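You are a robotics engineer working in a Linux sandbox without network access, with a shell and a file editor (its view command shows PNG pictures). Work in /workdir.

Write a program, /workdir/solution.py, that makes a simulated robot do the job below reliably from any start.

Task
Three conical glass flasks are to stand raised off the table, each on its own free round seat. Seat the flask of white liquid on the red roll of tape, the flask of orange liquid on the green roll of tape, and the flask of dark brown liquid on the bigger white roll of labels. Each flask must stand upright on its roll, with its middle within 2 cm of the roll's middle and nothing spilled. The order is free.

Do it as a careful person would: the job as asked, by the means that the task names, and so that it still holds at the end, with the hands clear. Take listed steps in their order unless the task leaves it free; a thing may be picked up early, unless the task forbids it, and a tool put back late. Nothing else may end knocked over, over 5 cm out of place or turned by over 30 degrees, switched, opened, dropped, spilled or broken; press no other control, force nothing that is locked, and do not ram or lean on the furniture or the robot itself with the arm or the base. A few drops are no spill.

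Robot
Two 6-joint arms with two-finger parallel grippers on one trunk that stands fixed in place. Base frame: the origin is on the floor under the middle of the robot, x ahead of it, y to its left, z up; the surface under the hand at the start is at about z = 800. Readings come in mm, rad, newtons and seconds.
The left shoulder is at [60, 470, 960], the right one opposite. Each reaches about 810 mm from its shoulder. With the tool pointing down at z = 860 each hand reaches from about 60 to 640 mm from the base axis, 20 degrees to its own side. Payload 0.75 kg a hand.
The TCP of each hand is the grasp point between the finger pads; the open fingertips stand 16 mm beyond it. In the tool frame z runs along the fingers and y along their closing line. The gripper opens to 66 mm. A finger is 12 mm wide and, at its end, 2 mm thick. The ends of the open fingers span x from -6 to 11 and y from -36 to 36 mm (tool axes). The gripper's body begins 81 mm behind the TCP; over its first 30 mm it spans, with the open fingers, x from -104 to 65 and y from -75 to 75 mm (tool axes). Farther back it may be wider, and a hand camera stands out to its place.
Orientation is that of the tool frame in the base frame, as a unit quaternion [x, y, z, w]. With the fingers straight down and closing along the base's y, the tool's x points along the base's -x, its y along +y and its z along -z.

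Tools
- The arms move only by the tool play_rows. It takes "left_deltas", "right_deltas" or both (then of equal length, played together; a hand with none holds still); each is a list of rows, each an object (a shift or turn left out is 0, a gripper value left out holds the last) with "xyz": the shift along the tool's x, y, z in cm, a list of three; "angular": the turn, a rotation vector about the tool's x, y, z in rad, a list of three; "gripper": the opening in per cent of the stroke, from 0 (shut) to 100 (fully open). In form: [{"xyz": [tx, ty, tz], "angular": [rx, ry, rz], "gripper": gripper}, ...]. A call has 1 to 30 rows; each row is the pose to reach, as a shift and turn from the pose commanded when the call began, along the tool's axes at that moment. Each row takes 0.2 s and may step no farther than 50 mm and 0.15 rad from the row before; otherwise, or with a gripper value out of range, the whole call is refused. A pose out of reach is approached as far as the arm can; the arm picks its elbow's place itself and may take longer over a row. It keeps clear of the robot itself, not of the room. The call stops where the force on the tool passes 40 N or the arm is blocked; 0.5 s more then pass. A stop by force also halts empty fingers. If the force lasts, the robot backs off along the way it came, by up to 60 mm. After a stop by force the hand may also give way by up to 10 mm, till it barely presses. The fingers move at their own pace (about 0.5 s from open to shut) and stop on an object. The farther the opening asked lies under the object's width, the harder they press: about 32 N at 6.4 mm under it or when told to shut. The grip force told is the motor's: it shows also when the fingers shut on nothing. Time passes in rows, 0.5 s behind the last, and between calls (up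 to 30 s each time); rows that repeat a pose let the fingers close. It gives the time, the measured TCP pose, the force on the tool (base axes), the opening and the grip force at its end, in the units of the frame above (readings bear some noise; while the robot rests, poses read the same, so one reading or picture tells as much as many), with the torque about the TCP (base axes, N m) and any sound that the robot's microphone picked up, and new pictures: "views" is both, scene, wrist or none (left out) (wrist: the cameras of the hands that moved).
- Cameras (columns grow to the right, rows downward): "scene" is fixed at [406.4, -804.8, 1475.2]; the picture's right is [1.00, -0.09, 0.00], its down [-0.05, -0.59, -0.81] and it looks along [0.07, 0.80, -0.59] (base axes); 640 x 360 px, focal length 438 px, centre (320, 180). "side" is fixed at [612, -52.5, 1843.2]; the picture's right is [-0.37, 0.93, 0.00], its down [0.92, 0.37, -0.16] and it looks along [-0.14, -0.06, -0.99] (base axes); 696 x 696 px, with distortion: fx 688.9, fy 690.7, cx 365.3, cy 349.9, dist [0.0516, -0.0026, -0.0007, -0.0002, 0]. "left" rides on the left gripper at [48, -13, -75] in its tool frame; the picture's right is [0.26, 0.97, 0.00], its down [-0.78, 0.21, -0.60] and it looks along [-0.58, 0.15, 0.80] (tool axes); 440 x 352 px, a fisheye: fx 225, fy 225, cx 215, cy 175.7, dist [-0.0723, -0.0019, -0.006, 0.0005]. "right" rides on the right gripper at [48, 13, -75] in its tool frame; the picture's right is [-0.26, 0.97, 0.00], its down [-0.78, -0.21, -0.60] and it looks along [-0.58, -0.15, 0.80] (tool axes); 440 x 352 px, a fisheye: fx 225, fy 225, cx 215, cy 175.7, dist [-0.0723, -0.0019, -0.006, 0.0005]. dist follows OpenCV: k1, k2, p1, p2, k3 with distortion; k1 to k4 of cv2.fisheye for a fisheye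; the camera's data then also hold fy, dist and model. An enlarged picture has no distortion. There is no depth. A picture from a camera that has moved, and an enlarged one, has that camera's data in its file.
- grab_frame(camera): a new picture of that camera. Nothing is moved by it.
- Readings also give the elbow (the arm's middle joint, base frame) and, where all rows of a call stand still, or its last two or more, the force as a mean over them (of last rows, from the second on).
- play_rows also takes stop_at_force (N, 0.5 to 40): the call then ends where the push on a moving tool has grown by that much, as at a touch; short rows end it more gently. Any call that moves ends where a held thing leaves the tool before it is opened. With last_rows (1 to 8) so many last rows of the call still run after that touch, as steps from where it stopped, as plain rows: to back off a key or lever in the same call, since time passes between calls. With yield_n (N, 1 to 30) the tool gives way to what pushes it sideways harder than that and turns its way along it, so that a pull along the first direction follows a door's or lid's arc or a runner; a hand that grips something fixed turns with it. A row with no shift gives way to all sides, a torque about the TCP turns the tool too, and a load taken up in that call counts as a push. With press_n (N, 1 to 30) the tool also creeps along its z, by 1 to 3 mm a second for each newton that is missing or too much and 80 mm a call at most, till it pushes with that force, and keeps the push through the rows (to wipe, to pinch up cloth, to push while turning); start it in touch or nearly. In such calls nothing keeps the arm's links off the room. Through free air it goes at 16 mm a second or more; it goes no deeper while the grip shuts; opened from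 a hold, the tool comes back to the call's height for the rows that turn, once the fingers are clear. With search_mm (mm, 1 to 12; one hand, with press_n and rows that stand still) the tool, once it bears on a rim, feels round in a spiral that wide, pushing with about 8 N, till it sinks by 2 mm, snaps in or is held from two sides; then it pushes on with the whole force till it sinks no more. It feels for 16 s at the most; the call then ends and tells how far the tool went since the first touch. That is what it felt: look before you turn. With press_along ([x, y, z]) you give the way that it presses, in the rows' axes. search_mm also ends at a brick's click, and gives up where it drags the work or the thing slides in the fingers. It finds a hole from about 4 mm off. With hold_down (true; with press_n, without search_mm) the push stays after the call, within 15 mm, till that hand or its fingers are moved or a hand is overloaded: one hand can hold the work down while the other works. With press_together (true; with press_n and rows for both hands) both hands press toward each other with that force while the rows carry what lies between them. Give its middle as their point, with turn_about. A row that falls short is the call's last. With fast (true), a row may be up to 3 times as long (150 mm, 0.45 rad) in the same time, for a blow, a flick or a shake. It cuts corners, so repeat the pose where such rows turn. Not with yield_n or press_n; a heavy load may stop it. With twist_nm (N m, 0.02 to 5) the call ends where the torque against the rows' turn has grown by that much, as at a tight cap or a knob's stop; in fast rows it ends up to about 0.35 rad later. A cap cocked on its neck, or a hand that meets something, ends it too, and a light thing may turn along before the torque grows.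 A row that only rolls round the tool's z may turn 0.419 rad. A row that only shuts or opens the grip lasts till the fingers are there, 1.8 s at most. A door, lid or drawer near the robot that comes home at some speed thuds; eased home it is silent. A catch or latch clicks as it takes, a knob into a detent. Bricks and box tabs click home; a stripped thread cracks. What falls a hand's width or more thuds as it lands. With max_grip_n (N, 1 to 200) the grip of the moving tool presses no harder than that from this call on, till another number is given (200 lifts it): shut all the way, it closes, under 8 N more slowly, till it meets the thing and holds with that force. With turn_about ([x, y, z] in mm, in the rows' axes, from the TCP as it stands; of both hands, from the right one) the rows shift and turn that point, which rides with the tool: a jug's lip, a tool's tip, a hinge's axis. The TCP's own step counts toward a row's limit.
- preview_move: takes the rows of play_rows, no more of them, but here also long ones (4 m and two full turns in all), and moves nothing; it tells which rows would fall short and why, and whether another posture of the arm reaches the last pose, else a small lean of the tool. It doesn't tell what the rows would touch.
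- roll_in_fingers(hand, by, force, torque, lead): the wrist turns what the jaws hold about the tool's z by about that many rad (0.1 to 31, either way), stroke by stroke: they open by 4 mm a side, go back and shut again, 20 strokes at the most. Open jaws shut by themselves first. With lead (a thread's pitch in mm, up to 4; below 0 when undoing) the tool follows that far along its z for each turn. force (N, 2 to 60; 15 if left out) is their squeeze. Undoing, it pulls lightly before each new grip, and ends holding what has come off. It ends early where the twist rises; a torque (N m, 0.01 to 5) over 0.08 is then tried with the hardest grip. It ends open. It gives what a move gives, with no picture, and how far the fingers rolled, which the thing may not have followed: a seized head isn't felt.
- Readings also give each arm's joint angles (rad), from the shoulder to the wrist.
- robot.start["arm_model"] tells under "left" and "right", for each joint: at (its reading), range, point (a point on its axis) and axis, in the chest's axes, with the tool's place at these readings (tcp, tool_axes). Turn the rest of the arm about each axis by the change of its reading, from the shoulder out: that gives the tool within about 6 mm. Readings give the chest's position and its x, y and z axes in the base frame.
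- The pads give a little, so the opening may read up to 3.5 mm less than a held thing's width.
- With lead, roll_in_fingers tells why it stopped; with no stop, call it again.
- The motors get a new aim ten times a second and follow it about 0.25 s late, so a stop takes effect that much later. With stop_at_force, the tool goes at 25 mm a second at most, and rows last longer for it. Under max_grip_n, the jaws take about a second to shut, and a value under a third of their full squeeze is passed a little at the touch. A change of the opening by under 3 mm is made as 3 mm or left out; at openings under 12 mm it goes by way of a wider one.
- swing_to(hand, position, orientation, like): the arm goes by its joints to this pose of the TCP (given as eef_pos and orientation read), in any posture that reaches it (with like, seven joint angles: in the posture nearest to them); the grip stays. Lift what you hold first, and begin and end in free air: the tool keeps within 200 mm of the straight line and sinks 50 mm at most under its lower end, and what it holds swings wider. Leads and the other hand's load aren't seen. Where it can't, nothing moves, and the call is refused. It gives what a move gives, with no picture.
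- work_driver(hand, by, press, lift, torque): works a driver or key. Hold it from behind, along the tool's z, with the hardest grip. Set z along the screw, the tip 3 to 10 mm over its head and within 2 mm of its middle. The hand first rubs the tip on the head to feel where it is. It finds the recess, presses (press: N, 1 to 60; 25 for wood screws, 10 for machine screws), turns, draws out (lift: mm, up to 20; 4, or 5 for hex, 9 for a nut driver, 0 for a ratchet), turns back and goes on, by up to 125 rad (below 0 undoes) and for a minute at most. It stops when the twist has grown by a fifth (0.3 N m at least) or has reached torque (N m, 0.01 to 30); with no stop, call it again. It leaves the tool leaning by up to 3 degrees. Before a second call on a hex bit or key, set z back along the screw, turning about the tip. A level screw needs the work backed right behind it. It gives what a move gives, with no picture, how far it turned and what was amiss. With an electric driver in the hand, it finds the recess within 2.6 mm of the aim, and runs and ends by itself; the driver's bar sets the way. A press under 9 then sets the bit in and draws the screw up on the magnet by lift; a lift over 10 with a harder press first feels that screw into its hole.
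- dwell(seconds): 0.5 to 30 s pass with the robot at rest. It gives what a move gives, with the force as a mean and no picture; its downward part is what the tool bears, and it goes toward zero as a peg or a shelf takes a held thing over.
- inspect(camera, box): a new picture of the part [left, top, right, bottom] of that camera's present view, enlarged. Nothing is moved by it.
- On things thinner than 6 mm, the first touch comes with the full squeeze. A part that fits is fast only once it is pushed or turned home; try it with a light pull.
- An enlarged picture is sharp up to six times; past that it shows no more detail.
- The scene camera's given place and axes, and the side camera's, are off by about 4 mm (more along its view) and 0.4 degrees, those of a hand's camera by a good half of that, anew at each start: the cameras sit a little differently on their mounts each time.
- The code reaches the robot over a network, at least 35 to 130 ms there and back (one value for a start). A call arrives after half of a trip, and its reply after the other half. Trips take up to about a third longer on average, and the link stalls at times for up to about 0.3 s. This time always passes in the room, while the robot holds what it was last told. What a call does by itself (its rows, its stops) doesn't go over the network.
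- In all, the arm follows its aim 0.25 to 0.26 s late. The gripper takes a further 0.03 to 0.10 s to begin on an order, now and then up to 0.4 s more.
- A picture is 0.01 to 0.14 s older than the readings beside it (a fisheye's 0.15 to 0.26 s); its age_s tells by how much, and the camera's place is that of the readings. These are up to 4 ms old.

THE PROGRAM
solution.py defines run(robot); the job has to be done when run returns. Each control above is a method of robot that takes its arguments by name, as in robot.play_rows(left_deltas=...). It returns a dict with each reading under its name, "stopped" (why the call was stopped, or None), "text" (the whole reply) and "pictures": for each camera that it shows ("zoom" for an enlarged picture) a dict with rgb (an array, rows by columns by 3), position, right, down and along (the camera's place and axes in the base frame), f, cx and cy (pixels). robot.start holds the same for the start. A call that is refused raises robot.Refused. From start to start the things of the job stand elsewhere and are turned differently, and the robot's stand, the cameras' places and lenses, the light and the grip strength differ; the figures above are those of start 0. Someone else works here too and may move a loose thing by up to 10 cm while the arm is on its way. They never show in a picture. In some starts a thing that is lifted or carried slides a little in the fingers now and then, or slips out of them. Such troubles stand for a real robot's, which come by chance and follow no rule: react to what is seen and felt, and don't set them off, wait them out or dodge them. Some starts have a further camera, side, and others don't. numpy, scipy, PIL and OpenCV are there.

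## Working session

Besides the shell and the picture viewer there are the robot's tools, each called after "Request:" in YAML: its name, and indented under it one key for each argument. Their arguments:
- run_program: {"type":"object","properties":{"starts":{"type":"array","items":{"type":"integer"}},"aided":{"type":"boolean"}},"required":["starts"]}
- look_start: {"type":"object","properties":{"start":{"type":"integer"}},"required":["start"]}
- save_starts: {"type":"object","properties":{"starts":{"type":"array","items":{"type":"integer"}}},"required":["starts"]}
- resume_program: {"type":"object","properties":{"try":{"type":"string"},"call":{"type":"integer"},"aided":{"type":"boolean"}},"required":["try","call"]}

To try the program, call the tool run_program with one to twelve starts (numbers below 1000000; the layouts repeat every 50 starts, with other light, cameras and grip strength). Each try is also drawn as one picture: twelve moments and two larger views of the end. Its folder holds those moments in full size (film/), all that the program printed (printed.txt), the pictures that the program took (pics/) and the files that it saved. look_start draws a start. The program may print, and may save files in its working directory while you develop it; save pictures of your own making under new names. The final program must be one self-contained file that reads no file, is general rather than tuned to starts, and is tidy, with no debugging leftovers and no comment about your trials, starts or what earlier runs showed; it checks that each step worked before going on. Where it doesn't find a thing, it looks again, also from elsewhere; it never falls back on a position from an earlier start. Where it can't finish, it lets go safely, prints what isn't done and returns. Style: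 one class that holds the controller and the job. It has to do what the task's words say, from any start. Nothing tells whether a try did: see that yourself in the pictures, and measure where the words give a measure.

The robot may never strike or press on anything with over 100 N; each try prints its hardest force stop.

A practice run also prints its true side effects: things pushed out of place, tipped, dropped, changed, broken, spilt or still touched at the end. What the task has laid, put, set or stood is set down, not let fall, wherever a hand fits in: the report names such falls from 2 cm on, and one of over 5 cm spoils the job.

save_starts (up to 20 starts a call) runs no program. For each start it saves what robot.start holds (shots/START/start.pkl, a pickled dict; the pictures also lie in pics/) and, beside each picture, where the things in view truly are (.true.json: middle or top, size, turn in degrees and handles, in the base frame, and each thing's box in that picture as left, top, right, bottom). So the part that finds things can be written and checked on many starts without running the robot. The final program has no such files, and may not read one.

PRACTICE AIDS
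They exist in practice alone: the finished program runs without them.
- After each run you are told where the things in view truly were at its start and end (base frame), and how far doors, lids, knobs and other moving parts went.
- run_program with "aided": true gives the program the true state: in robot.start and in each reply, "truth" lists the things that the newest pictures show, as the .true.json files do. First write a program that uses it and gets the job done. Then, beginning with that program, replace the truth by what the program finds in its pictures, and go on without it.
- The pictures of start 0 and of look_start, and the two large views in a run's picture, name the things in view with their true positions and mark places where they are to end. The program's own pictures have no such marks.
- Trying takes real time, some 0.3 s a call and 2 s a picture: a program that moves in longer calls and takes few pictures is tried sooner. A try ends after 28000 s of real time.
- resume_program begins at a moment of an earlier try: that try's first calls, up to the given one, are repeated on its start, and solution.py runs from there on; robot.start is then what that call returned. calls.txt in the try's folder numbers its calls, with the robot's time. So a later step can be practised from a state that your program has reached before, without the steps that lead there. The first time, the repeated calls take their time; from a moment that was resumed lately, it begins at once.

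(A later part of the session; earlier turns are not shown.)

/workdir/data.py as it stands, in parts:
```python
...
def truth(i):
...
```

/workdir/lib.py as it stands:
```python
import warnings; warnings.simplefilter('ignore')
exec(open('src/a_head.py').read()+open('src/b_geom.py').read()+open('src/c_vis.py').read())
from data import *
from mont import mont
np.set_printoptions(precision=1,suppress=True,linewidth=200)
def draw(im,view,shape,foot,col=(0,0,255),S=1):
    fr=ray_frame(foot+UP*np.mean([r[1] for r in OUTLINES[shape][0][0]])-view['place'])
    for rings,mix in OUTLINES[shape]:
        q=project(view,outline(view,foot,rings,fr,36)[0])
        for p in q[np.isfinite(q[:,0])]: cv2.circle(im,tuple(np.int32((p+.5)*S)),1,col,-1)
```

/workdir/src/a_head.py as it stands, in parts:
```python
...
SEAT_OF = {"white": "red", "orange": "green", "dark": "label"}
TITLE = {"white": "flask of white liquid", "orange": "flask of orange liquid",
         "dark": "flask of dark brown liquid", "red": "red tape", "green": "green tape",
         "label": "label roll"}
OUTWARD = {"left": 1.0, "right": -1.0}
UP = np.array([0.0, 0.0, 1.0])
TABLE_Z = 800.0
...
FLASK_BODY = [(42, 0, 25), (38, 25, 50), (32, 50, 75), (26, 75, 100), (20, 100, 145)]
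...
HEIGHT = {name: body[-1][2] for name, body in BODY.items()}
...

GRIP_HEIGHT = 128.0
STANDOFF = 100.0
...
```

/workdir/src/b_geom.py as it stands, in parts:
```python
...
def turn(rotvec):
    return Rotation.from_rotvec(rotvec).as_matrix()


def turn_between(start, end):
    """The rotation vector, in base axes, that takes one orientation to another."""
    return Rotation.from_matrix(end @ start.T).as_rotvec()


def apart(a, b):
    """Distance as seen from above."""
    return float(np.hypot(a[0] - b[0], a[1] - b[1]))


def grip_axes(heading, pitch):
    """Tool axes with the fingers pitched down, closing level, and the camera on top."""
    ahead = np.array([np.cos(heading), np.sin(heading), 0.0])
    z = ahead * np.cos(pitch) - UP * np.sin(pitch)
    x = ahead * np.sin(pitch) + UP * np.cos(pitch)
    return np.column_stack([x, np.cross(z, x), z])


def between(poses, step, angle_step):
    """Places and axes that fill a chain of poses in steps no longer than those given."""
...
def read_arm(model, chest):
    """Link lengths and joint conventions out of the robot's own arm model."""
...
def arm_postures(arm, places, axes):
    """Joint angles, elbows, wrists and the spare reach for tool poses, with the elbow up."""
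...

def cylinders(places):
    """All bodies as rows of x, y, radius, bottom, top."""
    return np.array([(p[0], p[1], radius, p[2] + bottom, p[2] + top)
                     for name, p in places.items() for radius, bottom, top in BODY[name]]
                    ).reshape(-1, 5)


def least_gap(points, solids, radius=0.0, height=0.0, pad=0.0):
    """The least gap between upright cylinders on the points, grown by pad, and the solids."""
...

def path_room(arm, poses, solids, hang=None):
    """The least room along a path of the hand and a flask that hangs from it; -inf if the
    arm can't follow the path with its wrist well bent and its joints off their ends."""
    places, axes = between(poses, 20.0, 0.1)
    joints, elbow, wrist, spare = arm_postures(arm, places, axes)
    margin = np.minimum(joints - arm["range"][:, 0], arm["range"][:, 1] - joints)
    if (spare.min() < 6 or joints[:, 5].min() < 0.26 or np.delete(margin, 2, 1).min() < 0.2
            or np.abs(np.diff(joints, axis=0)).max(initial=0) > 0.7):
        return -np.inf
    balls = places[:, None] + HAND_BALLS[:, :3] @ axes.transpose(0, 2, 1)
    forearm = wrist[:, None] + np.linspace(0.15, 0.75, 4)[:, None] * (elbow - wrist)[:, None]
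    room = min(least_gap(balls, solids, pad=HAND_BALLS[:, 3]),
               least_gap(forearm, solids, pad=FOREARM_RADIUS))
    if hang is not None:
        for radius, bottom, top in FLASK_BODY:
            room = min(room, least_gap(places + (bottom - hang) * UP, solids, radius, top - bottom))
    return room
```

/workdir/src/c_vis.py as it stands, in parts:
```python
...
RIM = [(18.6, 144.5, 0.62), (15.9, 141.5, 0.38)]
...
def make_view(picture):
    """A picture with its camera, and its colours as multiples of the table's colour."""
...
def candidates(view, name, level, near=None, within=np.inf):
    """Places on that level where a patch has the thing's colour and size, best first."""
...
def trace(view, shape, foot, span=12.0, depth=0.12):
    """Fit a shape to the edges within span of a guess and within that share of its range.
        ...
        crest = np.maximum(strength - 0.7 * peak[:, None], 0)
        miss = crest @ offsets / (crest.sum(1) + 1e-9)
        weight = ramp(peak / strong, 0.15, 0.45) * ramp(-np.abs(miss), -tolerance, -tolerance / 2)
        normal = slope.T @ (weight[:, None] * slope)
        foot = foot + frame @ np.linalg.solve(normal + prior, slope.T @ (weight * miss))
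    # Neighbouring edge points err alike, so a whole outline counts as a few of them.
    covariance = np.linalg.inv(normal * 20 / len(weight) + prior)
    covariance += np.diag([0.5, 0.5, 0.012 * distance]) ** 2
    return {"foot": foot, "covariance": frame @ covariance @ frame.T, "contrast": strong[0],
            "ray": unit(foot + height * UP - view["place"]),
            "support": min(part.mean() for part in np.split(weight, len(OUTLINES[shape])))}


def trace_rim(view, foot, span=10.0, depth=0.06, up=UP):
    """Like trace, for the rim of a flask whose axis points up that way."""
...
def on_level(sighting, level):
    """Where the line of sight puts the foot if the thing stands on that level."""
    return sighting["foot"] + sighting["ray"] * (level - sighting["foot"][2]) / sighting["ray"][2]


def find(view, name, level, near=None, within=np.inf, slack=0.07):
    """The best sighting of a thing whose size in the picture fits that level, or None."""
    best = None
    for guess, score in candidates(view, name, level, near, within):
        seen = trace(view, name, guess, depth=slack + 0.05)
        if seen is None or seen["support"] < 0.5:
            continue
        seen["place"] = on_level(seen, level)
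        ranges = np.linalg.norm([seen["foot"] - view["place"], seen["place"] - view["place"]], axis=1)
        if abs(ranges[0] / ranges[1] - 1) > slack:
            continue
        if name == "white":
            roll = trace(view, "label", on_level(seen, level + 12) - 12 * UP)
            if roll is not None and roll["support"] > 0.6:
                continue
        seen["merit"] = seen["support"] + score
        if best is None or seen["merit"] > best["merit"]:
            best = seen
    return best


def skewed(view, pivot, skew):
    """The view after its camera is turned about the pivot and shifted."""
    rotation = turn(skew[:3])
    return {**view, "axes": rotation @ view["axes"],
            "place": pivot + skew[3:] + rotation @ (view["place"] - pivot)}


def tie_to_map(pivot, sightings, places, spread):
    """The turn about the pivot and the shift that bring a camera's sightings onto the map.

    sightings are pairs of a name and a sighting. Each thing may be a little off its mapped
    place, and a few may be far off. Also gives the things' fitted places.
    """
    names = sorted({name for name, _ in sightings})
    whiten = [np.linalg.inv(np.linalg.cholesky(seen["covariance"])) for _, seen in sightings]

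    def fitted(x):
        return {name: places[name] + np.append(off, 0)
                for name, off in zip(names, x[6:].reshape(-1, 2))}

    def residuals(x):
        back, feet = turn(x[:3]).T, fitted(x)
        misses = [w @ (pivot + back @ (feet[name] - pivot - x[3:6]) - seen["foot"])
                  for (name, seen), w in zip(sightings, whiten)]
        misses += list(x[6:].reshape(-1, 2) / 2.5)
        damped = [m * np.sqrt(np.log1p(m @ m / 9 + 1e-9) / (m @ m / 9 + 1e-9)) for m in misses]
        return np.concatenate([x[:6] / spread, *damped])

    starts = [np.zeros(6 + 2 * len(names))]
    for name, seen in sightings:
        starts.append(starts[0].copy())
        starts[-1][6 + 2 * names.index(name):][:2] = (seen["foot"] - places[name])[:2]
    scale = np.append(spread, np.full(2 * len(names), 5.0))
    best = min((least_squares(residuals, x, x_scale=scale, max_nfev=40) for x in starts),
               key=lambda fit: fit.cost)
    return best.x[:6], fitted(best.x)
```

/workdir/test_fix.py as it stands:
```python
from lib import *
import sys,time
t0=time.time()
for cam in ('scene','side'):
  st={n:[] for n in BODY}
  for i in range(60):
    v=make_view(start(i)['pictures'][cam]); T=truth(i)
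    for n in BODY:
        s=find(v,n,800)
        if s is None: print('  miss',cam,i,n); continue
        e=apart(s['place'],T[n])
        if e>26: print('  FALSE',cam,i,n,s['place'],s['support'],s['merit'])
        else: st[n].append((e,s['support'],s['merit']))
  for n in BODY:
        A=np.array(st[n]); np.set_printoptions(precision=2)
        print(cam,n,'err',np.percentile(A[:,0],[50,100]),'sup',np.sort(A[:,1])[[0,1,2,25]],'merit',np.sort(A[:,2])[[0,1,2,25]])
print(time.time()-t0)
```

View /workdir/tmp/a.png

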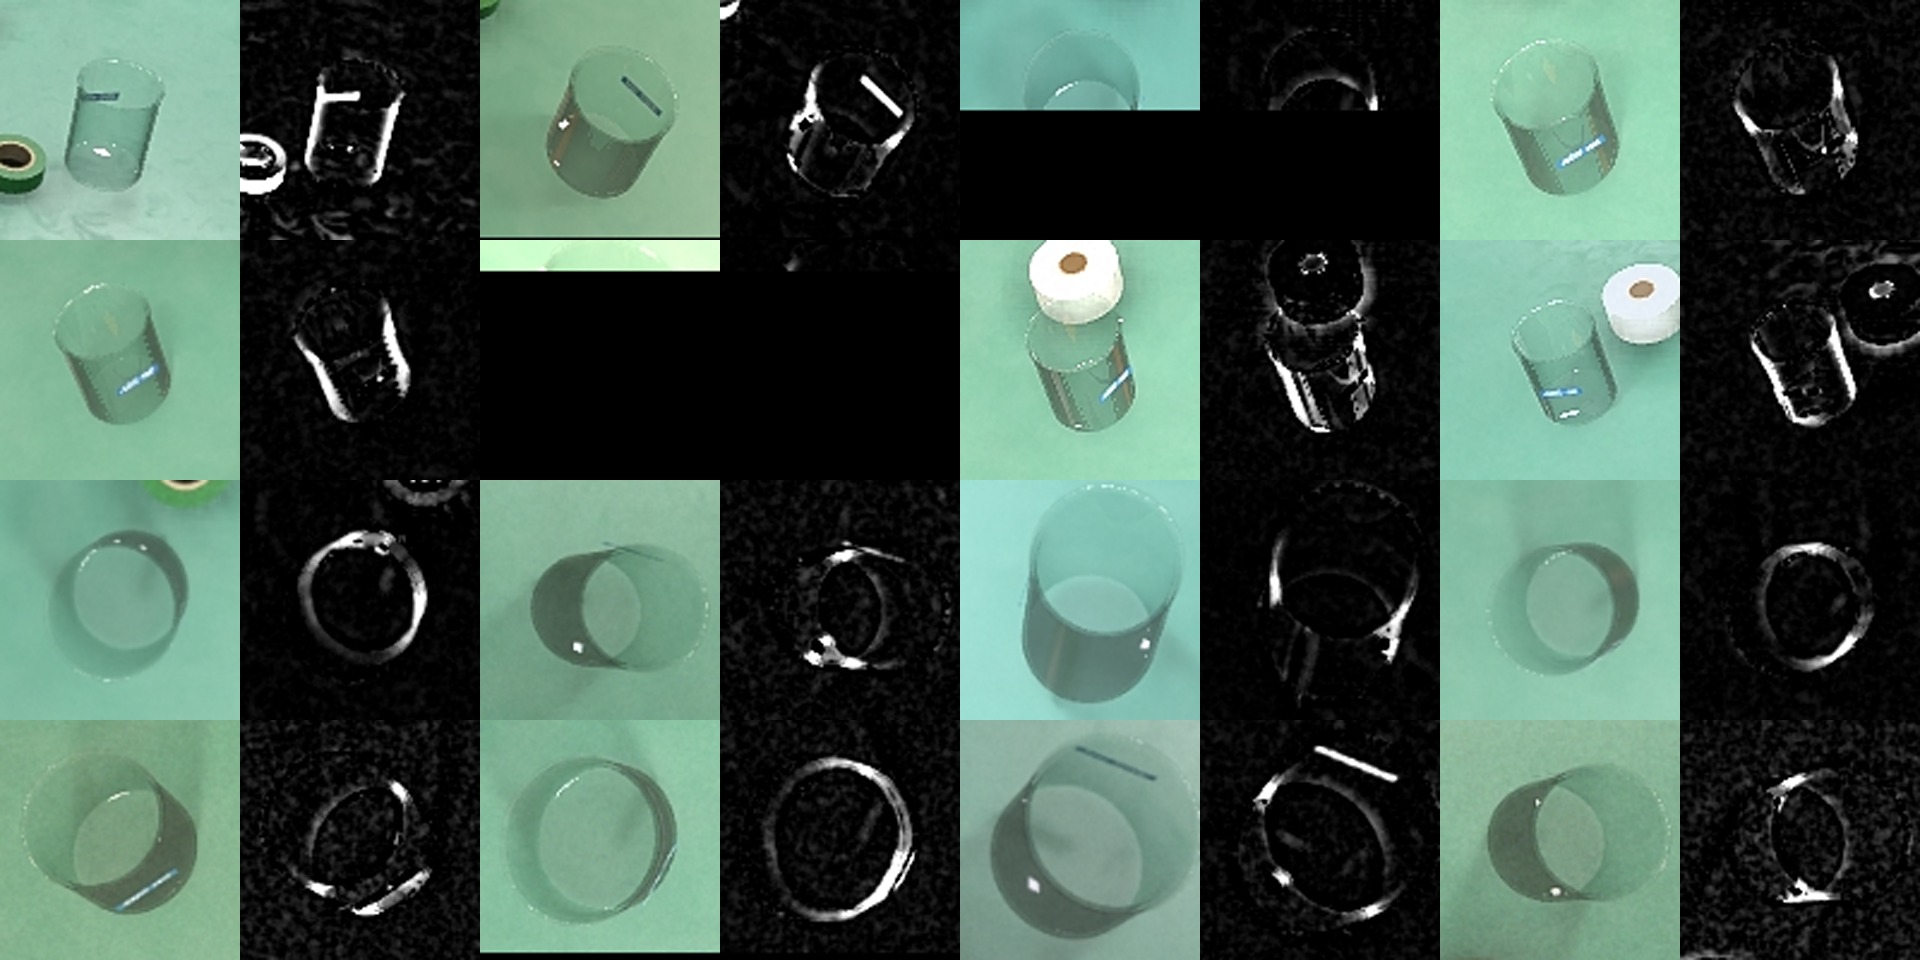

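```bash
cd /workdir && python - <<'EOF'
s=open('src/c_vis.py').read()
a=s.index('def find('); b=s.index('def skewed(')
s=s[:a]+'''def find(view, name, level, near=None, within=np.inf, depth=0.02):
    """The best sighting of a thing that stands on that level, or None."""
    best = None
    for guess, score in candidates(view, name, level, near, within):
        seen = trace(view, name, guess, depth=depth)
        if seen is None or seen["support"] < 0.5:
            continue
        seen["place"], seen["merit"] = on_level(seen, level), seen["support"] + score
        if name == "white" and (near is None or apart(near, guess) > 40):
            # Other things are white and round as well, but have a core or lack a rim.
            roll = trace(view, "label", on_level(seen, level + 12) - 12 * UP)
            rim = trace_rim(view, seen["place"], depth=depth)
            if (roll and roll["support"] > 0.6) or not rim or rim["support"] < 0.25:
                continue
        if best is None or seen["merit"] > best["merit"]:
            best = seen
    return best


'''+s[b:]
s=s.replace(''', "contrast": strong[0],
''',''',
''')
open('src/c_vis.py','w').write(s)

g=open('src/b_geom.py').read()
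g=g.replace('''def cylinders(places):''','''def arm_poses(arm, joints):
    """Tool places and axes for joint angles."""
    waist, roll, spin = arm["sense"] * joints[:, [0, 4, 6]].T
    upper, fore = joints[:, 1] + arm["crank"], joints[:, 1] + joints[:, 3]
    link = [Rotation.from_euler("ZY", np.column_stack([waist, lean])) for lean in (upper, fore)]
    axes = (link[1] * Rotation.from_euler("ZYZ", np.column_stack([roll, joints[:, 5], spin]))
            ).as_matrix()
    wrist = arm["shoulder"] + link[0].apply(arm["upper"] * UP) + link[1].apply(arm["fore"] * UP)
    return wrist + arm["hand"] * axes[:, :, 2], axes


def cylinders(places):''')
g=g.replace('''def path_room(arm, poses, solids, hang=None):
    """The least room along a path of the hand and a flask that hangs from it; -inf if the
    arm can't follow the path with its wrist well bent and its joints off their ends."""
    places, axes = between(poses, 20.0, 0.1)
    joints, elbow, wrist, spare = arm_postures(arm, places, axes)
''','''def path_room(arm, skew, poses, solids, laden=False):
    """The least room along a path of the hand, with or without a flask; -inf if the arm
    can't follow the path with its wrist well bent and its joints off their ends."""
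    places, axes = between(poses, 20.0, 0.1)
    joints, elbow, wrist, spare = arm_postures(arm, places - skew[3:], turn(-skew[:3]) @ axes)
''')
g=g.replace('''    if hang is not None:
        for radius, bottom, top in FLASK_BODY:
            room = min(room, least_gap(places + (bottom - hang) * UP, solids, radius, top - bottom))
''','''    for radius, bottom, top in FLASK_BODY if laden else []:
        slabs = places + (bottom - GRIP_HEIGHT) * UP
        room = min(room, least_gap(slabs, solids, radius, top - bottom))
''')
g=g.replace('''def grip_axes(''','''def at_level(place, level):
    return np.array([place[0], place[1], level])


def bearing(start, end):
    return np.arctan2(end[1] - start[1], end[0] - start[0])


def ahead(heading):
    return np.array([np.cos(heading), np.sin(heading), 0.0])


def grip_axes(''')
g=g.replace('''    ahead = np.array([np.cos(heading), np.sin(heading), 0.0])
    z = ahead * np.cos(pitch) - UP * np.sin(pitch)
    x = ahead * np.sin(pitch) + UP * np.cos(pitch)
''','''    z = ahead(heading) * np.cos(pitch) - UP * np.sin(pitch)
    x = ahead(heading) * np.sin(pitch) + UP * np.cos(pitch)
''')
open('src/b_geom.py','w').write(g)

h=open('src/a_head.py').read()
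a=h.index('GRIP_HEIGHT =')
h=h[:a]+'''GRIP_HEIGHT = 128.0     # of the grip above the flask's foot
NECK_WIDTHS = (27, 40)  # what the gripper may read on a neck
STANDOFF = 100.0        # where the straight way in to a neck begins
WITHDRAWAL = 60.0       # the straight way out
CLEARANCE = 18.0        # under a carried flask
LAST_LOOK = 100.0       # a carried flask stops this short of its seat, to leave it in view
TRANSIT_Z = 1100.0
MOVE_RANGE = 135.0      # how far from its last place a thing is looked for first
WELL_SEATED = 13.0
PITCHES = np.radians([30, 38, 20, 10])
ROUNDS = 14
'''
open('src/a_head.py','w').write(h)
EOF
cat > src/d_job.py <<'EOF'


# ---------------------------------------------------------------- controller and job

class FlaskSeater:
    """Works with one hand at a time. A step that goes wrong raises RuntimeError."""

    def __init__(self, robot):
        self.robot = robot
        self.reading = robot.start
        chest = np.array(robot.start["chest position"])
        self.arms = {hand: read_arm(robot.start["arm_model"][hand], chest) for hand in OUTWARD}
        self.fixed = [camera for camera in ("side", "scene") if camera in robot.start["pictures"]]
        # The turn and shift from what each hand or fixed camera reports to the map.
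        self.skew = {camera: np.zeros(6) for camera in [*OUTWARD, *self.fixed]}
        # How far each joint's aim has to run ahead of it, going down and going up.
        self.slack = {hand: np.zeros((2, 7)) for hand in OUTWARD}
        self.places = {}
        self.hand = self.aim = None
        self.held = self.hang = self.upright = None

    # ------------------------------------------------------------ moving

    def read_pose(self):
        return (np.array(self.reading[self.hand + "_eef_pos"]),
                Rotation.from_quat(self.reading[self.hand + "_orientation"]).as_matrix())

    def pose(self):
        """The hand's pose on the map."""
        (place, axes), skew = self.read_pose(), self.skew[self.hand]
        return place + skew[3:], turn(skew[:3]) @ axes

    def lead(self):
        """How far the joints' aims lie ahead of the joints."""
        places, axes = zip(self.read_pose(), self.aim)
        joints = arm_postures(self.arms[self.hand], np.array(places), np.array(axes))[0]
        return np.diff(np.unwrap(joints, axis=0), axis=0)[0]

    def swing(self, place, axes):
        like = arm_postures(self.arms[self.hand], place[None], axes[None])[0][0]
        self.reading = self.robot.swing_to(
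            hand=self.hand, position=place.tolist(), like=like.tolist(),
            orientation=Rotation.from_matrix(axes).as_quat().tolist())
        self.aim = self.read_pose() if self.reading["stopped"] else (place, axes)

    def play(self, aims, **extra):
        for first in range(0, len(aims), 30):
            part, (start, frame) = aims[first:first + 30], self.aim
            rows = [{"xyz": (frame.T @ (place - start) / 10).tolist(),
                     "angular": (frame.T @ turn_between(frame, axes)).tolist(), **extra}
                    for place, axes in part]
            self.reading = self.robot.play_rows(**{self.hand + "_deltas": rows})
            if self.reading["stopped"] or "out of reach" in self.reading["text"]:
                self.aim = self.read_pose()
                raise RuntimeError(self.reading["stopped"] or "a pose is out of reach")
            self.aim = part[-1]

    def glide(self, poses, step=15.0):
        """Move through poses on the map, with each joint's aim led by its slack."""
        arm, skew, slack = self.arms[self.hand], self.skew[self.hand], self.slack[self.hand]
        places, axes = between([self.pose(), *poses], step, step / 300)
        joints = np.unwrap(arm_postures(arm, places - skew[3:], turn(-skew[:3]) @ axes)[0], axis=0)
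        moves, leads = np.diff(joints, axis=0), [self.lead()]
        for move in moves:
            leads.append(np.clip(leads[-1], np.where(move > 0.002, slack[1], -np.inf),
                                 np.where(move < -0.002, slack[0], np.inf)))
        aims = zip(*arm_poses(arm, joints[1:] + leads[1:]))
        self.play(list(zip(*between([self.aim, *aims], 48.0, 0.145)))[1:])
        if step <= 15:
            run, lead = moves[-3:].sum(0), 0.85 * self.lead()
            slack[0] = np.where(run < -0.02, lead, slack[0])
            slack[1] = np.where(run > 0.02, lead, slack[1])

    def settle(self, pose, tolerance):
        """Go to a pose on the map, and make up for what the soft joints leave undone."""
        for _ in range(4):
            self.glide([pose])
            if np.linalg.norm(self.pose()[0] - pose[0]) < tolerance:
                return
        if np.linalg.norm(self.pose()[0] - pose[0]) > 10:
            raise RuntimeError("the hand does not get to its place")

    def travel(self, place, axes):
        """Go by the level that is clear of all things."""
        start, start_axes = self.pose()
        self.glide([(at_level(start, max(start[2], TRANSIT_Z)), start_axes),
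                    (at_level(place, TRANSIT_Z), axes)], 35.0)

    def grip(self, opening):
        self.play([self.aim] * 2, gripper=opening)

    def park_pose(self):
        side, shoulder = OUTWARD[self.hand], self.arms[self.hand]["shoulder"]
        return at_level(shoulder + [260, 90 * side, 0], TRANSIT_Z), grip_axes(0.6 * side, PITCHES[0])

    def take_up(self, hand):
        """Work with this hand from now on; it starts out parked."""
        self.hand = hand
        self.swing(*self.park_pose())

    # ------------------------------------------------------------ looking

    def view(self, camera):
        view = make_view(self.robot.grab_frame(camera=camera)["pictures"][camera])
        view["pivot"] = self.read_pose()[0] if camera == self.hand else view["place"]
        return skewed(view, self.skew[camera])

    def tie(self, camera, view, sightings, doubt):
        """Correct a camera's skew, which is in doubt by that many mm, by things on the map."""
        sightings = [(name, seen) for name, seen in sightings if seen and seen["support"] > 0.4]
        spread = doubt * np.repeat([1 / 250 if camera == self.hand else 1 / 600, 1.0], 3)
        change, feet = tie_to_map(view["pivot"], sightings, self.places, spread)
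        skew = self.skew[camera]
        skew[:3] = Rotation.from_matrix(turn(change[:3]) @ turn(skew[:3])).as_rotvec()
        skew[3:] += change[3:]
        return skewed(view, change), feet

    def spot(self, views, name, level, near, within):
        """Put a thing on the map if one of the views shows it there."""
        sightings = [seen for view in views
                     if (seen := find(view, name, level, near, within)) is not None]
        if sightings:
            self.places[name] = max(sightings, key=lambda seen: (
                seen["merit"] - 2 * seen["ray"][2]
                + 2 * (near is not None and apart(seen["place"], near) < 15)))["place"]
        return bool(sightings)

    def spot_on_table(self, views, name):
        if name in self.places:
            return self.spot(views, name, TABLE_Z, self.places[name], MOVE_RANGE)
        return self.spot(views, name, TABLE_Z, None, np.inf)

    def seat_top(self, flask, places=None):
        seat = SEAT_OF[flask]
        return (places or self.places)[seat] + HEIGHT[seat] * UP

    def survey(self, views=None):
        """Bring the map up to date, by default with the fixed cameras; gives what is missing."""
        views = views or [self.view(camera) for camera in self.fixed]
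        missing = set()
        for flask, seat in SEAT_OF.items():
            if not self.spot_on_table(views, seat):
                top = self.seat_top(flask) if seat in self.places else None
                if top is not None and flask != self.held and self.spot(views, flask, top[2], top, 40):
                    continue
                missing.add(seat)
            if flask != self.held and not self.spot_on_table(views, flask):
                missing.add(flask)
        return missing

    def tie_fixed_cameras(self):
        for camera in self.fixed:
            view = self.view(camera)
            sightings = [(name, find(view, name, TABLE_Z)) for name in self.places]
            self.survey([self.tie(camera, view, sightings, 6.0)[0]])

    def look(self, doubt):
        """Tie the hand to the map by its camera; gives the view and the feet of what it shows."""
        view = self.view(self.hand)
        covered = [seat for flask, seat in SEAT_OF.items()
                   if self.places.get(flask, 0 * UP)[2] > TABLE_Z]
        ranges = {name: np.linalg.norm(place - view["place"])
                  for name, place in self.places.items() if name not in covered}
        sightings = [(name, find(view, name, self.places[name][2], self.places[name],
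                                 15 + doubt * (1 + distance / 150), 0.04 + doubt / 150))
                     for name, distance in ranges.items()]
        view, feet = self.tie(self.hand, view, sightings, doubt)
        sightings = [(name, trace(view, name, foot, 4.0, 0.04)) for name, foot in feet.items()]
        sightings += [(name, trace_rim(view, feet.get(name, self.places[name]), 14.0, 0.1))
                      for name in SEAT_OF if ranges.get(name, np.inf) < 330]
        return self.tie(self.hand, view, sightings, doubt)

    def search(self, missing):
        """Look for things with the hand cameras, from several places; gives what stays missing."""
        for hand, across in itertools.product(OUTWARD, (0, 250)):
            if not missing:
                break
            self.take_up(hand)
            place = np.array([400.0, across * OUTWARD[hand], TRANSIT_Z])
            heading = bearing(self.arms[hand]["shoulder"], place) + 0.7 * OUTWARD[hand]
            self.travel(place, grip_axes(heading, PITCHES[0]))
            missing = missing & self.survey([self.look(15.0)[0]])
            self.travel(*self.park_pose())
        return missing

    # ------------------------------------------------------------ planning

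    def room(self, hand, poses, solids, laden=False):
        return path_room(self.arms[hand], self.skew[hand], poses, solids, laden)

    def best_axes(self, hand, pitch, foot, solids, back):
        """The heading with most room to hold a flask at that place: its score and the axes."""
        neck, found = foot + GRIP_HEIGHT * UP, []
        for offset in np.radians(np.arange(12, 80, 6)):
            axes = grip_axes(bearing(self.arms[hand]["shoulder"], neck) + OUTWARD[hand] * offset, pitch)
            poses = [(neck + CLEARANCE * UP, axes), (neck, axes), (neck - back * axes[:, 2], axes)]
            found.append((min(self.room(hand, poses, solids), 35.0) - 6 * abs(offset - 0.6), axes))
        return max(found, key=lambda option: option[0])

    def best_route(self, hand, pitch, foot, axes, flask, places):
        """The way of a held flask to a stop short of its seat: its score, and feet with axes."""
        solids = cylinders({name: place for name, place in places.items() if name != flask})
        top = self.seat_top(flask, places)
        score, end_axes = self.best_axes(hand, pitch, top, solids, WITHDRAWAL)
        mid_axes, hover = turn(turn_between(axes, end_axes) / 2) @ axes, top + CLEARANCE * UP
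        options = sorted((8 * abs(swerve) + 0.06 * abs(bulge) + 0.2 * lift, swerve, bulge, lift)
                         for swerve in np.arange(-4, 5) * 0.4 for bulge in (0, -50, 50, -100, 100)
                         for lift in (0, HEIGHT["label"] - HEIGHT["red"]))
        best = -np.inf, None
        for cost, swerve, bulge, lift in options if score > -np.inf else []:
            if best[0] >= 25 - cost:
                break
            level = TABLE_Z + HEIGHT["red"] + CLEARANCE + lift
            start = at_level(foot, level)
            stop = at_level(top + LAST_LOOK * ahead(bearing(top, foot) + swerve), level)
            via = (start + stop) / 2 + bulge * ahead(bearing(start, stop) + np.pi / 2)
            route = [(start, axes), (via, mid_axes), (stop, end_axes),
                     (at_level(stop, hover[2]), end_axes), (hover, end_axes)]
            poses = [(point + GRIP_HEIGHT * UP, frame) for point, frame in route]
            room = min(self.room(hand, poses[:3], solids, True), 25,
                       self.room(hand, poses[2:], solids, True) + 7)
            if room - cost > best[0]:
                best = room - cost, route
        return best[0] + 0.1 * score - max(15 - score, 0), best[1]

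    def plan_flask(self, flask, places):
        """The best way to take a flask for its seat: score, hand, pitch and axes."""
        solids = cylinders({name: place for name, place in places.items() if name != flask})
        plans = [(-np.inf,)]
        for (rank, pitch), hand in itertools.product(enumerate(PITCHES), OUTWARD):
            if rank and max(plan[0] for plan in plans) > 10:
                break
            score, axes = self.best_axes(hand, pitch, places[flask], solids, STANDOFF)
            if score > 0:
                route = self.best_route(hand, pitch, places[flask], axes, flask, places)[0]
                plans.append((route + 0.1 * score - max(15 - score, 0) - rank, hand, pitch, axes))
        return max(plans, key=lambda plan: plan[0])

    def plan(self, flasks):
        """The flask to begin with so that all have most room, and its hand, pitch and axes."""
        plans, orders = {}, []
        for order in itertools.permutations(flasks):
            places, scores = dict(self.places), []
            for index, flask in enumerate(order):
                key = flask, frozenset(order[:index])
                if key not in plans:
                    plans[key] = self.plan_flask(flask, places)
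                scores.append(max(plans[key][0], -50))
                places[flask] = self.seat_top(flask)
            if scores[0] > -50:
                orders.append((min(scores) + 0.3 * sum(scores), order[0]))
        if not orders:
            return None
        flask = max(orders)[1]
        return (flask, *plans[flask, frozenset()][1:])

    # ------------------------------------------------------------ handling

    def sight_flask(self, flask, planned, doubt):
        feet = self.look(doubt)[1]
        if flask not in feet or apart(feet[flask], planned) > 15:
            raise RuntimeError(f"the {TITLE[flask]} is not where it was")
        self.places[flask] = feet[flask]
        return feet[flask] + GRIP_HEIGHT * UP

    def pick(self, flask, axes):
        planned = self.places[flask]
        self.travel(planned - STANDOFF * axes[:, 2], axes)
        for distance, doubt in ((STANDOFF, 15.0), (45.0, 6.0), (0.0, 4.0)):
            self.settle((self.sight_flask(flask, planned, doubt) - distance * axes[:, 2], axes),
                        3.5 + distance / 20)
        for _ in range(3):
            neck = self.sight_flask(flask, planned, 4.0)
            if np.linalg.norm(neck - self.pose()[0]) < 4.5:
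                break
            self.settle((neck, axes), 3.0)
        place, axes = self.pose()
        if np.linalg.norm(neck - place) > 8:
            raise RuntimeError("the fingers do not get round the neck")
        self.held, self.upright = flask, axes.T @ UP
        self.hang = axes.T @ (self.places[flask] - place) * [1, 0, 1]
        self.grip(0)
        self.check_hold()

    def holds(self):
        width = self.reading[self.hand + "_gripper_width"]
        return self.held is not None and NECK_WIDTHS[0] < width < NECK_WIDTHS[1]

    def foot(self):
        """Where the held flask's foot is."""
        place, axes = self.pose()
        return place + axes @ self.hang

    def holding(self, foot, axes):
        """The hand's pose that puts the held flask's foot there."""
        return foot - axes @ self.hang, axes

    def check_hold(self):
        """Make sure that the flask is in the fingers, and follow it if it has slid."""
        if not self.holds():
            raise RuntimeError("the fingers do not hold the neck")
        view, (place, axes) = self.view(self.hand), self.pose()
        rim = trace_rim(view, self.foot(), 14.0, 0.18, axes @ self.upright)
        if rim and rim["support"] > 0.4:
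            self.hang = axes.T @ (rim["foot"] - place)

    def carry(self, flask, pitch):
        """Bring the flask over its seat, looking for the seat anew on the way."""
        seat = SEAT_OF[flask]
        for _ in range(4):
            planned = self.places[seat]
            route = self.best_route(self.hand, pitch, self.foot(), self.pose()[1], flask, self.places)[1]
            if route is None:
                raise RuntimeError(f"there is no way to the {TITLE[seat]}")
            for leg in (route[:1], route[1:3], route[3:]):
                if leg[-1] is route[-1]:
                    leg[-1] = self.seat_top(flask) + CLEARANCE * UP, leg[-1][1]
                if len(leg) > 1:
                    self.glide([self.holding(*point) for point in leg])
                else:
                    self.settle(self.holding(*leg[0]), 6.0)
                self.check_hold()
                views = [self.view(camera) for camera in self.fixed]
                self.survey(views)
                if apart(self.places[seat], planned) > 12:
                    break
                self.follow_flask(views)
            else:
                return route[-1][1]
        raise RuntimeError(f"the {TITLE[seat]} does not stay in place")

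    def follow_flask(self, views):
        """Correct the hand's skew by where the fixed cameras see the flask in it."""
        foot = self.foot()
        for view in views:
            seen = find(view, self.held, foot[2], foot, 30)
            if seen and seen["support"] > 0.6:
                self.skew[self.hand][3:] += seen["ray"][2] ** 2 * (seen["place"] - foot)
                return

    def set_down(self, spot, axes):
        """Lower the flask in small steps until it is borne at about that spot's height."""
        self.settle(self.holding(spot + CLEARANCE * UP, axes), 5.0)
        self.glide([self.holding(spot + 7 * UP, axes)])
        free_aim, stalls = self.aim, 0
        while stalls < (2 if self.foot()[2] < spot[2] + 2 else 4):
            place, before = self.pose()[0], self.foot()[2]
            if before < spot[2] - 10:
                raise RuntimeError("nothing bears the flask")
            self.glide([(place - 4 * UP, self.pose()[1])])
            stalls = stalls + 1 if before - self.foot()[2] < 1.2 else 0
            if not stalls:
                free_aim = self.aim
        if self.foot()[2] > spot[2] + 12:
            raise RuntimeError("the flask meets something too high")
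        self.play([free_aim])
        self.places[self.held] = at_level(self.foot(), spot[2])
        self.held = None

    def put_aside(self):
        """Stand the held flask on the nearest free spot of the table."""
        foot, axes = self.foot(), self.pose()[1]
        solids = cylinders({name: place for name, place in self.places.items() if name != self.held})
        level = max(foot[2], TABLE_Z + HEIGHT["label"] + CLEARANCE)
        for distance, swerve in itertools.product(range(0, 241, 30), (0, 0.6, -0.6, 1.2, -1.2)):
            spot = at_level(foot + distance * ahead(np.pi + swerve), TABLE_Z)
            route = [at_level(foot, level), at_level(spot, level), spot]
            if self.room(self.hand, [(point + GRIP_HEIGHT * UP, axes) for point in route], solids, True) > 12:
                self.glide([self.holding(point, axes) for point in route[:2]])
                return self.set_down(spot, axes)
        raise RuntimeError("there is no free spot for the flask")

    def clear(self):
        """Put down what the hand holds, open it, and take it out of the way."""
        for _ in range(3):
            try:
                if self.holds():
                    self.put_aside()
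                if self.held:
                    self.places[self.held], self.held = at_level(self.foot(), TABLE_Z), None
                self.grip(100)
                place, axes = self.pose()
                if place[2] < TRANSIT_Z - 50:
                    self.glide([(place - WITHDRAWAL * axes[:, 2], axes)])
                return self.travel(*self.park_pose())
            except (RuntimeError, self.robot.Refused) as trouble:
                print(f"While clearing the {self.hand} hand: {trouble}")

    # ------------------------------------------------------------ the job

    def unseated(self, missing):
        """The flasks that are not known to stand well on their seats."""
        return [flask for flask, seat in SEAT_OF.items() if {flask, seat} & missing
                or self.places[flask][2] == TABLE_Z
                or apart(self.places[flask], self.places[seat]) > WELL_SEATED]

    def run(self):
        for self.hand in OUTWARD:
            place, axes = self.park_pose()
            self.swing(place + [0, -90 * OUTWARD[self.hand], 30], self.read_pose()[1])
            self.swing(place, axes)
        self.tie_fixed_cameras()
        for rounds_left in range(ROUNDS, -1, -1):
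            missing = self.search(self.survey())
            left = self.unseated(missing)
            plan = self.plan([flask for flask in left if not {flask, SEAT_OF[flask]} & missing]) if left else None
            if plan is None or not rounds_left:
                break
            flask, hand, pitch, axes = plan
            try:
                self.take_up(hand)
                self.pick(flask, axes)
                axes = self.carry(flask, pitch)
                self.set_down(self.seat_top(flask), axes)
            except (RuntimeError, self.robot.Refused) as trouble:
                print(f"With the {TITLE[flask]}: {trouble}")
            self.clear()
        for flask in left:
            print(f"Not done: the {TITLE[flask]} is not seated on the {TITLE[SEAT_OF[flask]]}.")
        if not left:
            print("All three flasks are seated.")


def run(robot):
    FlaskSeater(robot).run()
EOF
python - <<'EOF'
s=open('/workdir/src/c_vis.py').read()
a=s.index('def skewed('); b=s.index('def tie_to_map(')
s=s[:a]+'''def skewed(view, skew):
    """The view after its camera is turned about the view's pivot and shifted."""
    rotation, pivot = turn(skew[:3]), view["pivot"] + skew[3:]
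    return {**view, "axes": rotation @ view["axes"], "pivot": pivot,
            "place": pivot + rotation @ (view["place"] - view["pivot"])}


'''+s[b:]
open('/workdir/src/c_vis.py','w').write(s)
EOF
cat > src/e_dev.py <<'EOF'


# ---- dev only
import pickle, time
from scipy.optimize import linear_sum_assignment
np.set_printoptions(precision=1, suppress=True, linewidth=220)
NO_SIDE = False
KIND = {'conical flask': ['dark', 'orange', 'white'], 'insulating tape': ['green', 'red'], 'label roll': ['label']}
class Spy:
    def __init__(self, robot):
        self.r = robot; self.start = robot.start; self.Refused = robot.Refused; self.T = {}; self.tilt = {}; self.job = None; self.clock = 0; self.log = []; self.other = {}
        self.fresh = set()
        self.note(robot.start)
    def note(self, rep):
        self.clock = rep.get('clock', self.clock); j = self.job
        th = rep.get('truth') or []
        for kind, names in KIND.items():
            ts = [t for t in th if t['name'] == kind]
            if not ts: continue
            feet = []
            for t in ts:
                c = np.array(t['centre'], float); feet.append(np.array([c[0], c[1], c[2] - (72 if 'flask' in kind else t['size'][2] / 2)]))
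            if names[0] not in self.T:
                if len(ts) == len(names):
                    for n, f in zip(names, sorted(feet, key=lambda f: f[1])): self.T[n] = f
                continue
            ref = [j.foot() if j and j.held == n else self.T[n] for n in names]
            D = np.array([[np.sqrt(apart(a, b)) for a in ref] for b in feet])
            for i, k in zip(*linear_sum_assignment(D)):
                n = names[k]
                if j and n != j.held and n != getattr(j, 'just', None) and np.linalg.norm(self.T[n] - feet[i]) > 6:
                    print(f'  ** MOVED {n} {self.T[n]} -> {feet[i]} tilt {ts[i]["tilt"]} t {self.clock} tcp {j.read_pose()[0]} dist {np.linalg.norm(j.read_pose()[0] - self.T[n]):.0f} held {j.held}')
                self.T[n] = feet[i]; self.tilt[n] = ts[i]['tilt']; self.fresh.add(n)
        for t in th:
            if t['name'] not in KIND and 'centre' in t:
                o = self.other.setdefault(t['name'], t['centre'])
                if np.linalg.norm(np.subtract(o, t['centre'])) > 4: print('  ** OTHER MOVED', t['name'], o, t['centre'], self.clock); self.other[t['name']] = t['centre']
    def __getattr__(self, name):
        def call(**kw):
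            rep = getattr(self.r, name)(**kw); self.note(rep); j = self.job
            if name in ('grab_frame', 'inspect'):
                self.log.append(dict(cam=kw['camera'], pic=next(iter(rep['pictures'].values())), hand=j.hand, read=j.read_pose(), skew={k: v.copy() for k, v in j.skew.items()},
                                     places=dict(j.places), T=dict(self.T), tilt=dict(self.tilt), held=j.held, hang=j.hang, upright=j.upright, clock=self.clock, stage=j.stage))
            else:
                self.fresh = set()
                odd = [(k, rep[k]) for k in rep if k not in self.start and k not in ('pictures', 'truth') and 'allow a turn' not in k and 'mean force' not in k]
                if rep['stopped'] or odd: print('  ** STOP', self.clock, rep['stopped'], odd)
            return rep
        return call
class Dev(FlaskSeater):
    stage = ''
    def err(self, n):
        return self.places[n] - self.robot.T[n] if n in self.robot.T and n in self.places else None
    def plan(self, flasks):
        t = time.process_time(); p = super().plan(flasks); self.just = None
        print('MAP', ' '.join(f'{n}{self.places[n].round()}' + (f'e{self.err(n)[:2].round()}' if self.robot.T else '') for n in self.places).replace('.', ''))
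        if p: print('PLAN', p[0], p[1], 'pitch', round(np.degrees(p[2])), 'head', round(np.degrees(bearing([0, 0], p[3][:, 2]))), 't', self.robot.clock, 'cpu %.1f' % (time.process_time() - t))
        return p
    def survey(self, views=None):
        m = super().survey(views)
        if m and not self.held: print('  missing', m)
        self.last_missing = m
        return m
    def look(self, doubt):
        self.stage = 'look'; v, feet = super().look(doubt); s = self.skew[self.hand]
        print(f'  look {doubt:.0f} rot', np.degrees(s[:3]), 'shift', s[3:], ' '.join(f'{n}:{apart(f, self.places[n]):.0f}' for n, f in feet.items()))
        self.stage = ''
        return v, feet
    def settle(self, pose, tol):
        self.errs = []; self.quiet = True
        try: super().settle(pose, tol)
        finally: self.quiet = False; print('  settle', *self.errs)
    quiet = False
    def glide(self, poses, step=15.0):
        super().glide(poses, step)
        e = self.pose()[0] - poses[-1][0]
        if self.quiet: self.errs.append(e)
        elif self.stage == 'down': self.zs.append(self.foot()[2])
        elif step <= 15: print('  glide', e)
    def check_hold(self):
        h0 = self.hang; super().check_hold(); self.just = self.held
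        neck = self.hang + GRIP_HEIGHT * self.upright
        print('  hold w', self.reading[self.hand + '_gripper_width'], 'neck', neck, 'NO RIM' if h0 is self.hang else '', 'slid %.1f' % np.linalg.norm(h0 - self.hang), 'foot', self.foot(), 't', self.robot.clock)
    def follow_flask(self, views):
        f0 = self.foot(); super().follow_flask(views); T = self.robot.T; s = SEAT_OF[self.held]
        print('    follow', self.foot() - f0, 'missing', self.last_missing or '', *(('rel err', self.foot() - T[self.held] - self.err(s), 'tilt', self.robot.tilt[self.held]) if self.held in self.robot.fresh else ()))
    def set_down(self, spot, axes):
        self.zs = []; self.stage = 'down'
        try: super().set_down(spot, axes)
        finally: self.stage = ''; print('  down', np.array(self.zs) - spot[2], 'xy', (self.foot() - spot)[:2])
def run(robot):
    spy = Spy(robot); job = Dev(spy); spy.job = job
    if NO_SIDE: job.fixed = ['scene']
    try: job.run()
    finally:
        pickle.dump(spy.log, open('log.pkl', 'wb'))
        if spy.T: print('RESULT', *[f'{f}: {apart(spy.T[f], spy.T[s]):.0f} (est {apart(job.places[f], job.places[s]):.0f}) z {spy.T[f][2] - 800:.0f} tilt {spy.tilt[f]};' for f, s in SEAT_OF.items()], 't', spy.clock)
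EOF
cat > build.sh <<'EOF'
#!/bin/sh
# ./build.sh [dev|noside]
cat src/a_head.py src/b_geom.py src/c_vis.py src/d_job.py > solution.py
[ -n "$1" ] && cat src/e_dev.py >> solution.py
[ "$1" = noside ] && sed -i 's/^NO_SIDE = False/NO_SIDE = True/' solution.py
python -m py_compile solution.py
EOF
chmod +x build.sh; ./build.sh dev
sed -i "s#open('src/c_vis.py').read())#open('src/c_vis.py').read()+open('src/d_job.py').read())#" lib.py
cat > test_plan.py <<'EOF'
from lib import *
import time
class R: pass
s=start(3); arm=read_arm(s['arm_model']['left'],np.array(s['chest position']))
P=np.array([[500.,100,950]]); A=grip_axes(.1,.5)[None]
q=arm_postures(arm,P,A)[0]; p,a=arm_poses(arm,q); print('fk',np.abs(p-P).max(),np.abs(a-A).max())
for i in range(50):
    r=R(); r.start=start(i); j=FlaskSeater(r); j.places=truth(i); todo=list(SEAT_OF); out=[]; t=time.time()
    while todo:
        f,h,p,a=j.plan(todo); sc=j.plan_flask(f,j.places)[0]; s,route=j.best_route(h,p,j.places[f],a,f,j.places)
        L=sum(apart(x[0],y[0]) for x,y in zip(route,route[1:]))-apart(route[0][0],route[-1][0])
        out.append(f'{f[:2]} {h[0]} p{np.degrees(p):.0f} s{sc:.0f} z{route[0][0][2]-800:.0f} +{L:.0f}')
        todo.remove(f); j.places[f]=j.seat_top(f)
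    print(i,' | '.join(out),'%.1fs'%(time.time()-t))
EOF
python test_plan.py; python test_fix.py
```

```text
fk 8.526512829121202e-14 3.469446951953614e-16
0 wh l p30 s32 z37 +0 | or r p30 s32 z37 +0 | da r p30 s28 z58 +0 0.4s
1 wh l p30 s32 z37 +0 | or l p30 s32 z37 +0 | da r p30 s28 z58 +0 0.5s
2 or r p30 s32 z37 +0 | wh l p30 s32 z37 +0 | da r p30 s28 z58 +-0 0.7s
3 wh l p30 s32 z37 +0 | or l p30 s32 z37 +0 | da r p30 s28 z58 +0 0.5s
4 wh l p30 s32 z37 +0 | da r p30 s28 z58 +0 | or r p30 s32 z37 +0 0.5s
5 or l p30 s32 z37 +0 | wh l p30 s31 z37 +-0 | da l p30 s28 z58 +0 1.1s
6 wh l p30 s28 z58 +0 | or l p30 s32 z37 +0 | da r p30 s28 z58 +0 0.6s
7 wh l p30 s32 z37 +0 | da r p30 s28 z58 +0 | or r p30 s32 z37 +0 1.5s
8 wh l p30 s32 z37 +0 | or r p30 s32 z37 +0 | da r p30 s28 z58 +0 0.4s
9 wh l p30 s32 z37 +-0 | or l p30 s32 z37 +0 | da r p30 s28 z58 +0 0.4s
10 wh l p30 s32 z37 +0 | or l p30 s32 z37 +0 | da r p30 s28 z58 +0 0.4s
11 wh l p30 s32 z37 +0 | or l p30 s32 z37 +0 | da r p30 s28 z58 +0 0.4s
12 wh l p30 s32 z37 +0 | or l p30 s32 z37 +0 | da r p30 s28 z58 +0 0.4s
13 wh l p30 s32 z37 +-0 | or r p30 s32 z37 +0 | da r p30 s28 z58 +0 0.5s
14 wh l p30 s32 z37 +0 | or l p30 s32 z37 +0 | da r p30 s28 z58 +0 0.5s
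15 or l p30 s29 z37 +13 | wh l p30 s31 z37 +0 | da r p30 s28 z58 +-0 1.3s
16 or r p30 s32 z37 +0 | wh l p30 s30 z37 +0 | da r p30 s28 z58 +0 0.4s
17 wh l p30 s32 z37 +-0 | or l p30 s32 z37 +0 | da r p30 s28 z58 +0 0.4s
18 wh l p30 s32 z37 +0 | or l p30 s32 z37 +-0 | da r p30 s28 z58 +0 0.5s
19 wh l p30 s32 z37 +0 | or l p30 s27 z37 +15 | da r p30 s28 z58 +-0 1.0s
20 wh l p30 s32 z37 +-0 | or r p30 s32 z37 +0 | da r p30 s28 z58 +0 0.4s
21 wh l p30 s32 z37 +0 | or r p30 s32 z37 +0 | da r p30 s28 z58 +0 0.4s
22 wh l p30 s32 z37 +0 | or r p30 s32 z37 +0 | da r p30 s28 z58 +0 0.4s
23 wh l p30 s32 z37 +0 | da r p30 s28 z58 +0 | or r p30 s32 z37 +0 0.4s
24 wh l p30 s32 z37 +0 | or l p30 s32 z37 +0 | da r p30 s28 z58 +0 0.5s
25 wh l p30 s32 z37 +0 | or r p30 s32 z37 +0 | da r p30 s28 z58 +0 0.5s
26 wh l p30 s32 z37 +0 | da r p30 s28 z58 +0 | or r p30 s32 z37 +0 0.4s
27 or r p30 s32 z37 +0 | wh l p30 s32 z37 +0 | da r p30 s28 z58 +0 0.5s
28 wh l p30 s32 z37 +0 | or l p30 s32 z37 +0 | da r p30 s28 z58 +0 0.6s
29 wh l p30 s28 z37 +13 | or l p30 s32 z37 +0 | da r p30 s28 z58 +0 0.7s
30 wh l p30 s32 z37 +0 | or l p30 s32 z37 +0 | da r p30 s28 z58 +0 0.4s
31 wh l p30 s32 z37 +0 | or l p30 s32 z37 +0 | da r p30 s28 z58 +0 0.6s
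32 wh l p30 s32 z37 +0 | or r p30 s32 z37 +0 | da r p30 s28 z58 +0 0.4s
33 wh l p30 s32 z37 +0 | da r p30 s28 z58 +-0 | or r p30 s32 z37 +0 0.4s
34 wh l p30 s28 z58 +0 | or l p30 s32 z37 +0 | da r p30 s28 z58 +0 0.7s
35 wh l p30 s32 z37 +0 | da r p30 s28 z58 +0 | or r p30 s32 z37 +0 1.5s
36 wh l p30 s32 z37 +0 | or l p30 s29 z37 +17 | da r p30 s28 z58 +0 0.9s
37 wh l p30 s32 z37 +0 | or l p30 s32 z37 +0 | da r p30 s28 z58 +0 0.4s
38 wh l p30 s32 z37 +0 | or l p30 s32 z37 +0 | da r p30 s28 z58 +0 0.4s
39 or l p30 s32 z37 +0 | wh l p30 s32 z37 +0 | da r p30 s28 z58 +0 0.4s
40 wh l p30 s32 z37 +0 | or l p30 s32 z37 +0 | da r p30 s28 z58 +-0 0.6s
41 wh l p30 s32 z37 +0 | da r p30 s28 z58 +0 | or r p30 s32 z37 +0 0.5s
42 wh l p30 s32 z37 +0 | or l p30 s32 z37 +0 | da r p30 s28 z58 +0 0.5s
43 wh l p30 s29 z37 +15 | or l p30 s32 z37 +-0 | da r p30 s28 z58 +0 0.4s
44 wh l p30 s32 z37 +0 | or l p30 s32 z37 +0 | da r p30 s28 z58 +0 0.5s
45 wh l p30 s32 z37 +0 | or l p30 s32 z37 +0 | da r p30 s28 z58 +0 0.4s
46 wh l p30 s32 z37 +0 | da r p30 s28 z58 +0 | or r p30 s32 z37 +0 0.4s
47 wh l p30 s32 z37 +0 | or r p30 s32 z37 +0 | da r p30 s28 z58 +0 0.4s
48 wh l p30 s32 z37 +0 | or r p30 s32 z37 +0 | da r p30 s28 z58 +0 0.4s
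49 wh l p30 s32 z37 +0 | or l p30 s32 z37 +0 | da r p30 s28 z58 +0 0.5s
scene white err [ 6.75 23.64] sup [0.59 0.62 0.66 0.92] merit [1.07 1.3  1.56 1.92]
scene orange err [ 6.96 20.26] sup [0.75 0.86 0.89 0.98] merit [1.71 1.77 1.77 1.97]
scene dark err [ 6.79 21.36] sup [0.75 0.83 0.87 0.97] merit [1.53 1.65 1.69 1.87]
scene red err [ 6.27 24.6 ] sup [0.61 0.62 0.63 0.88] merit [1.57 1.58 1.6  1.83]
scene green err [ 6.2  18.13] sup [0.96 0.97 0.97 1.  ] merit [1.53 1.55 1.57 1.73]
scene label err [ 6.45 18.24] sup [0.78 0.78 0.8  0.94] merit [1.74 1.74 1.75 1.78]
  miss side 15 white
  miss side 20 orange
  miss side 25 white
  miss side 37 dark
side white err [3.61 9.85] sup [0.52 0.65 0.69 0.83] merit [1.25 1.39 1.39 1.78]
side orange err [3.68 9.25] sup [0.6  0.64 0.65 0.84] merit [1.3  1.45 1.48 1.74]
side dark err [3.93 8.6 ] sup [0.55 0.55 0.57 0.71] merit [1.18 1.19 1.25 1.5 ]
side red err [3.87 8.4 ] sup [0.61 0.62 0.62 0.76] merit [1.59 1.6  1.61 1.74]
side green err [3.95 8.69] sup [0.83 0.84 0.88 0.94] merit [1.63 1.7  1.75 1.81]
side label err [3.95 9.09] sup [0.81 0.85 0.89 0.98] merit [1.81 1.85 1.89 1.97]
58.85202693939209
```

```bash
cd /workdir && sed -i 's/^LAST_LOOK = 100.0 /LAST_LOOK = 108.0 /' src/a_head.py && ./build.sh dev
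```

```text
(no output)
```

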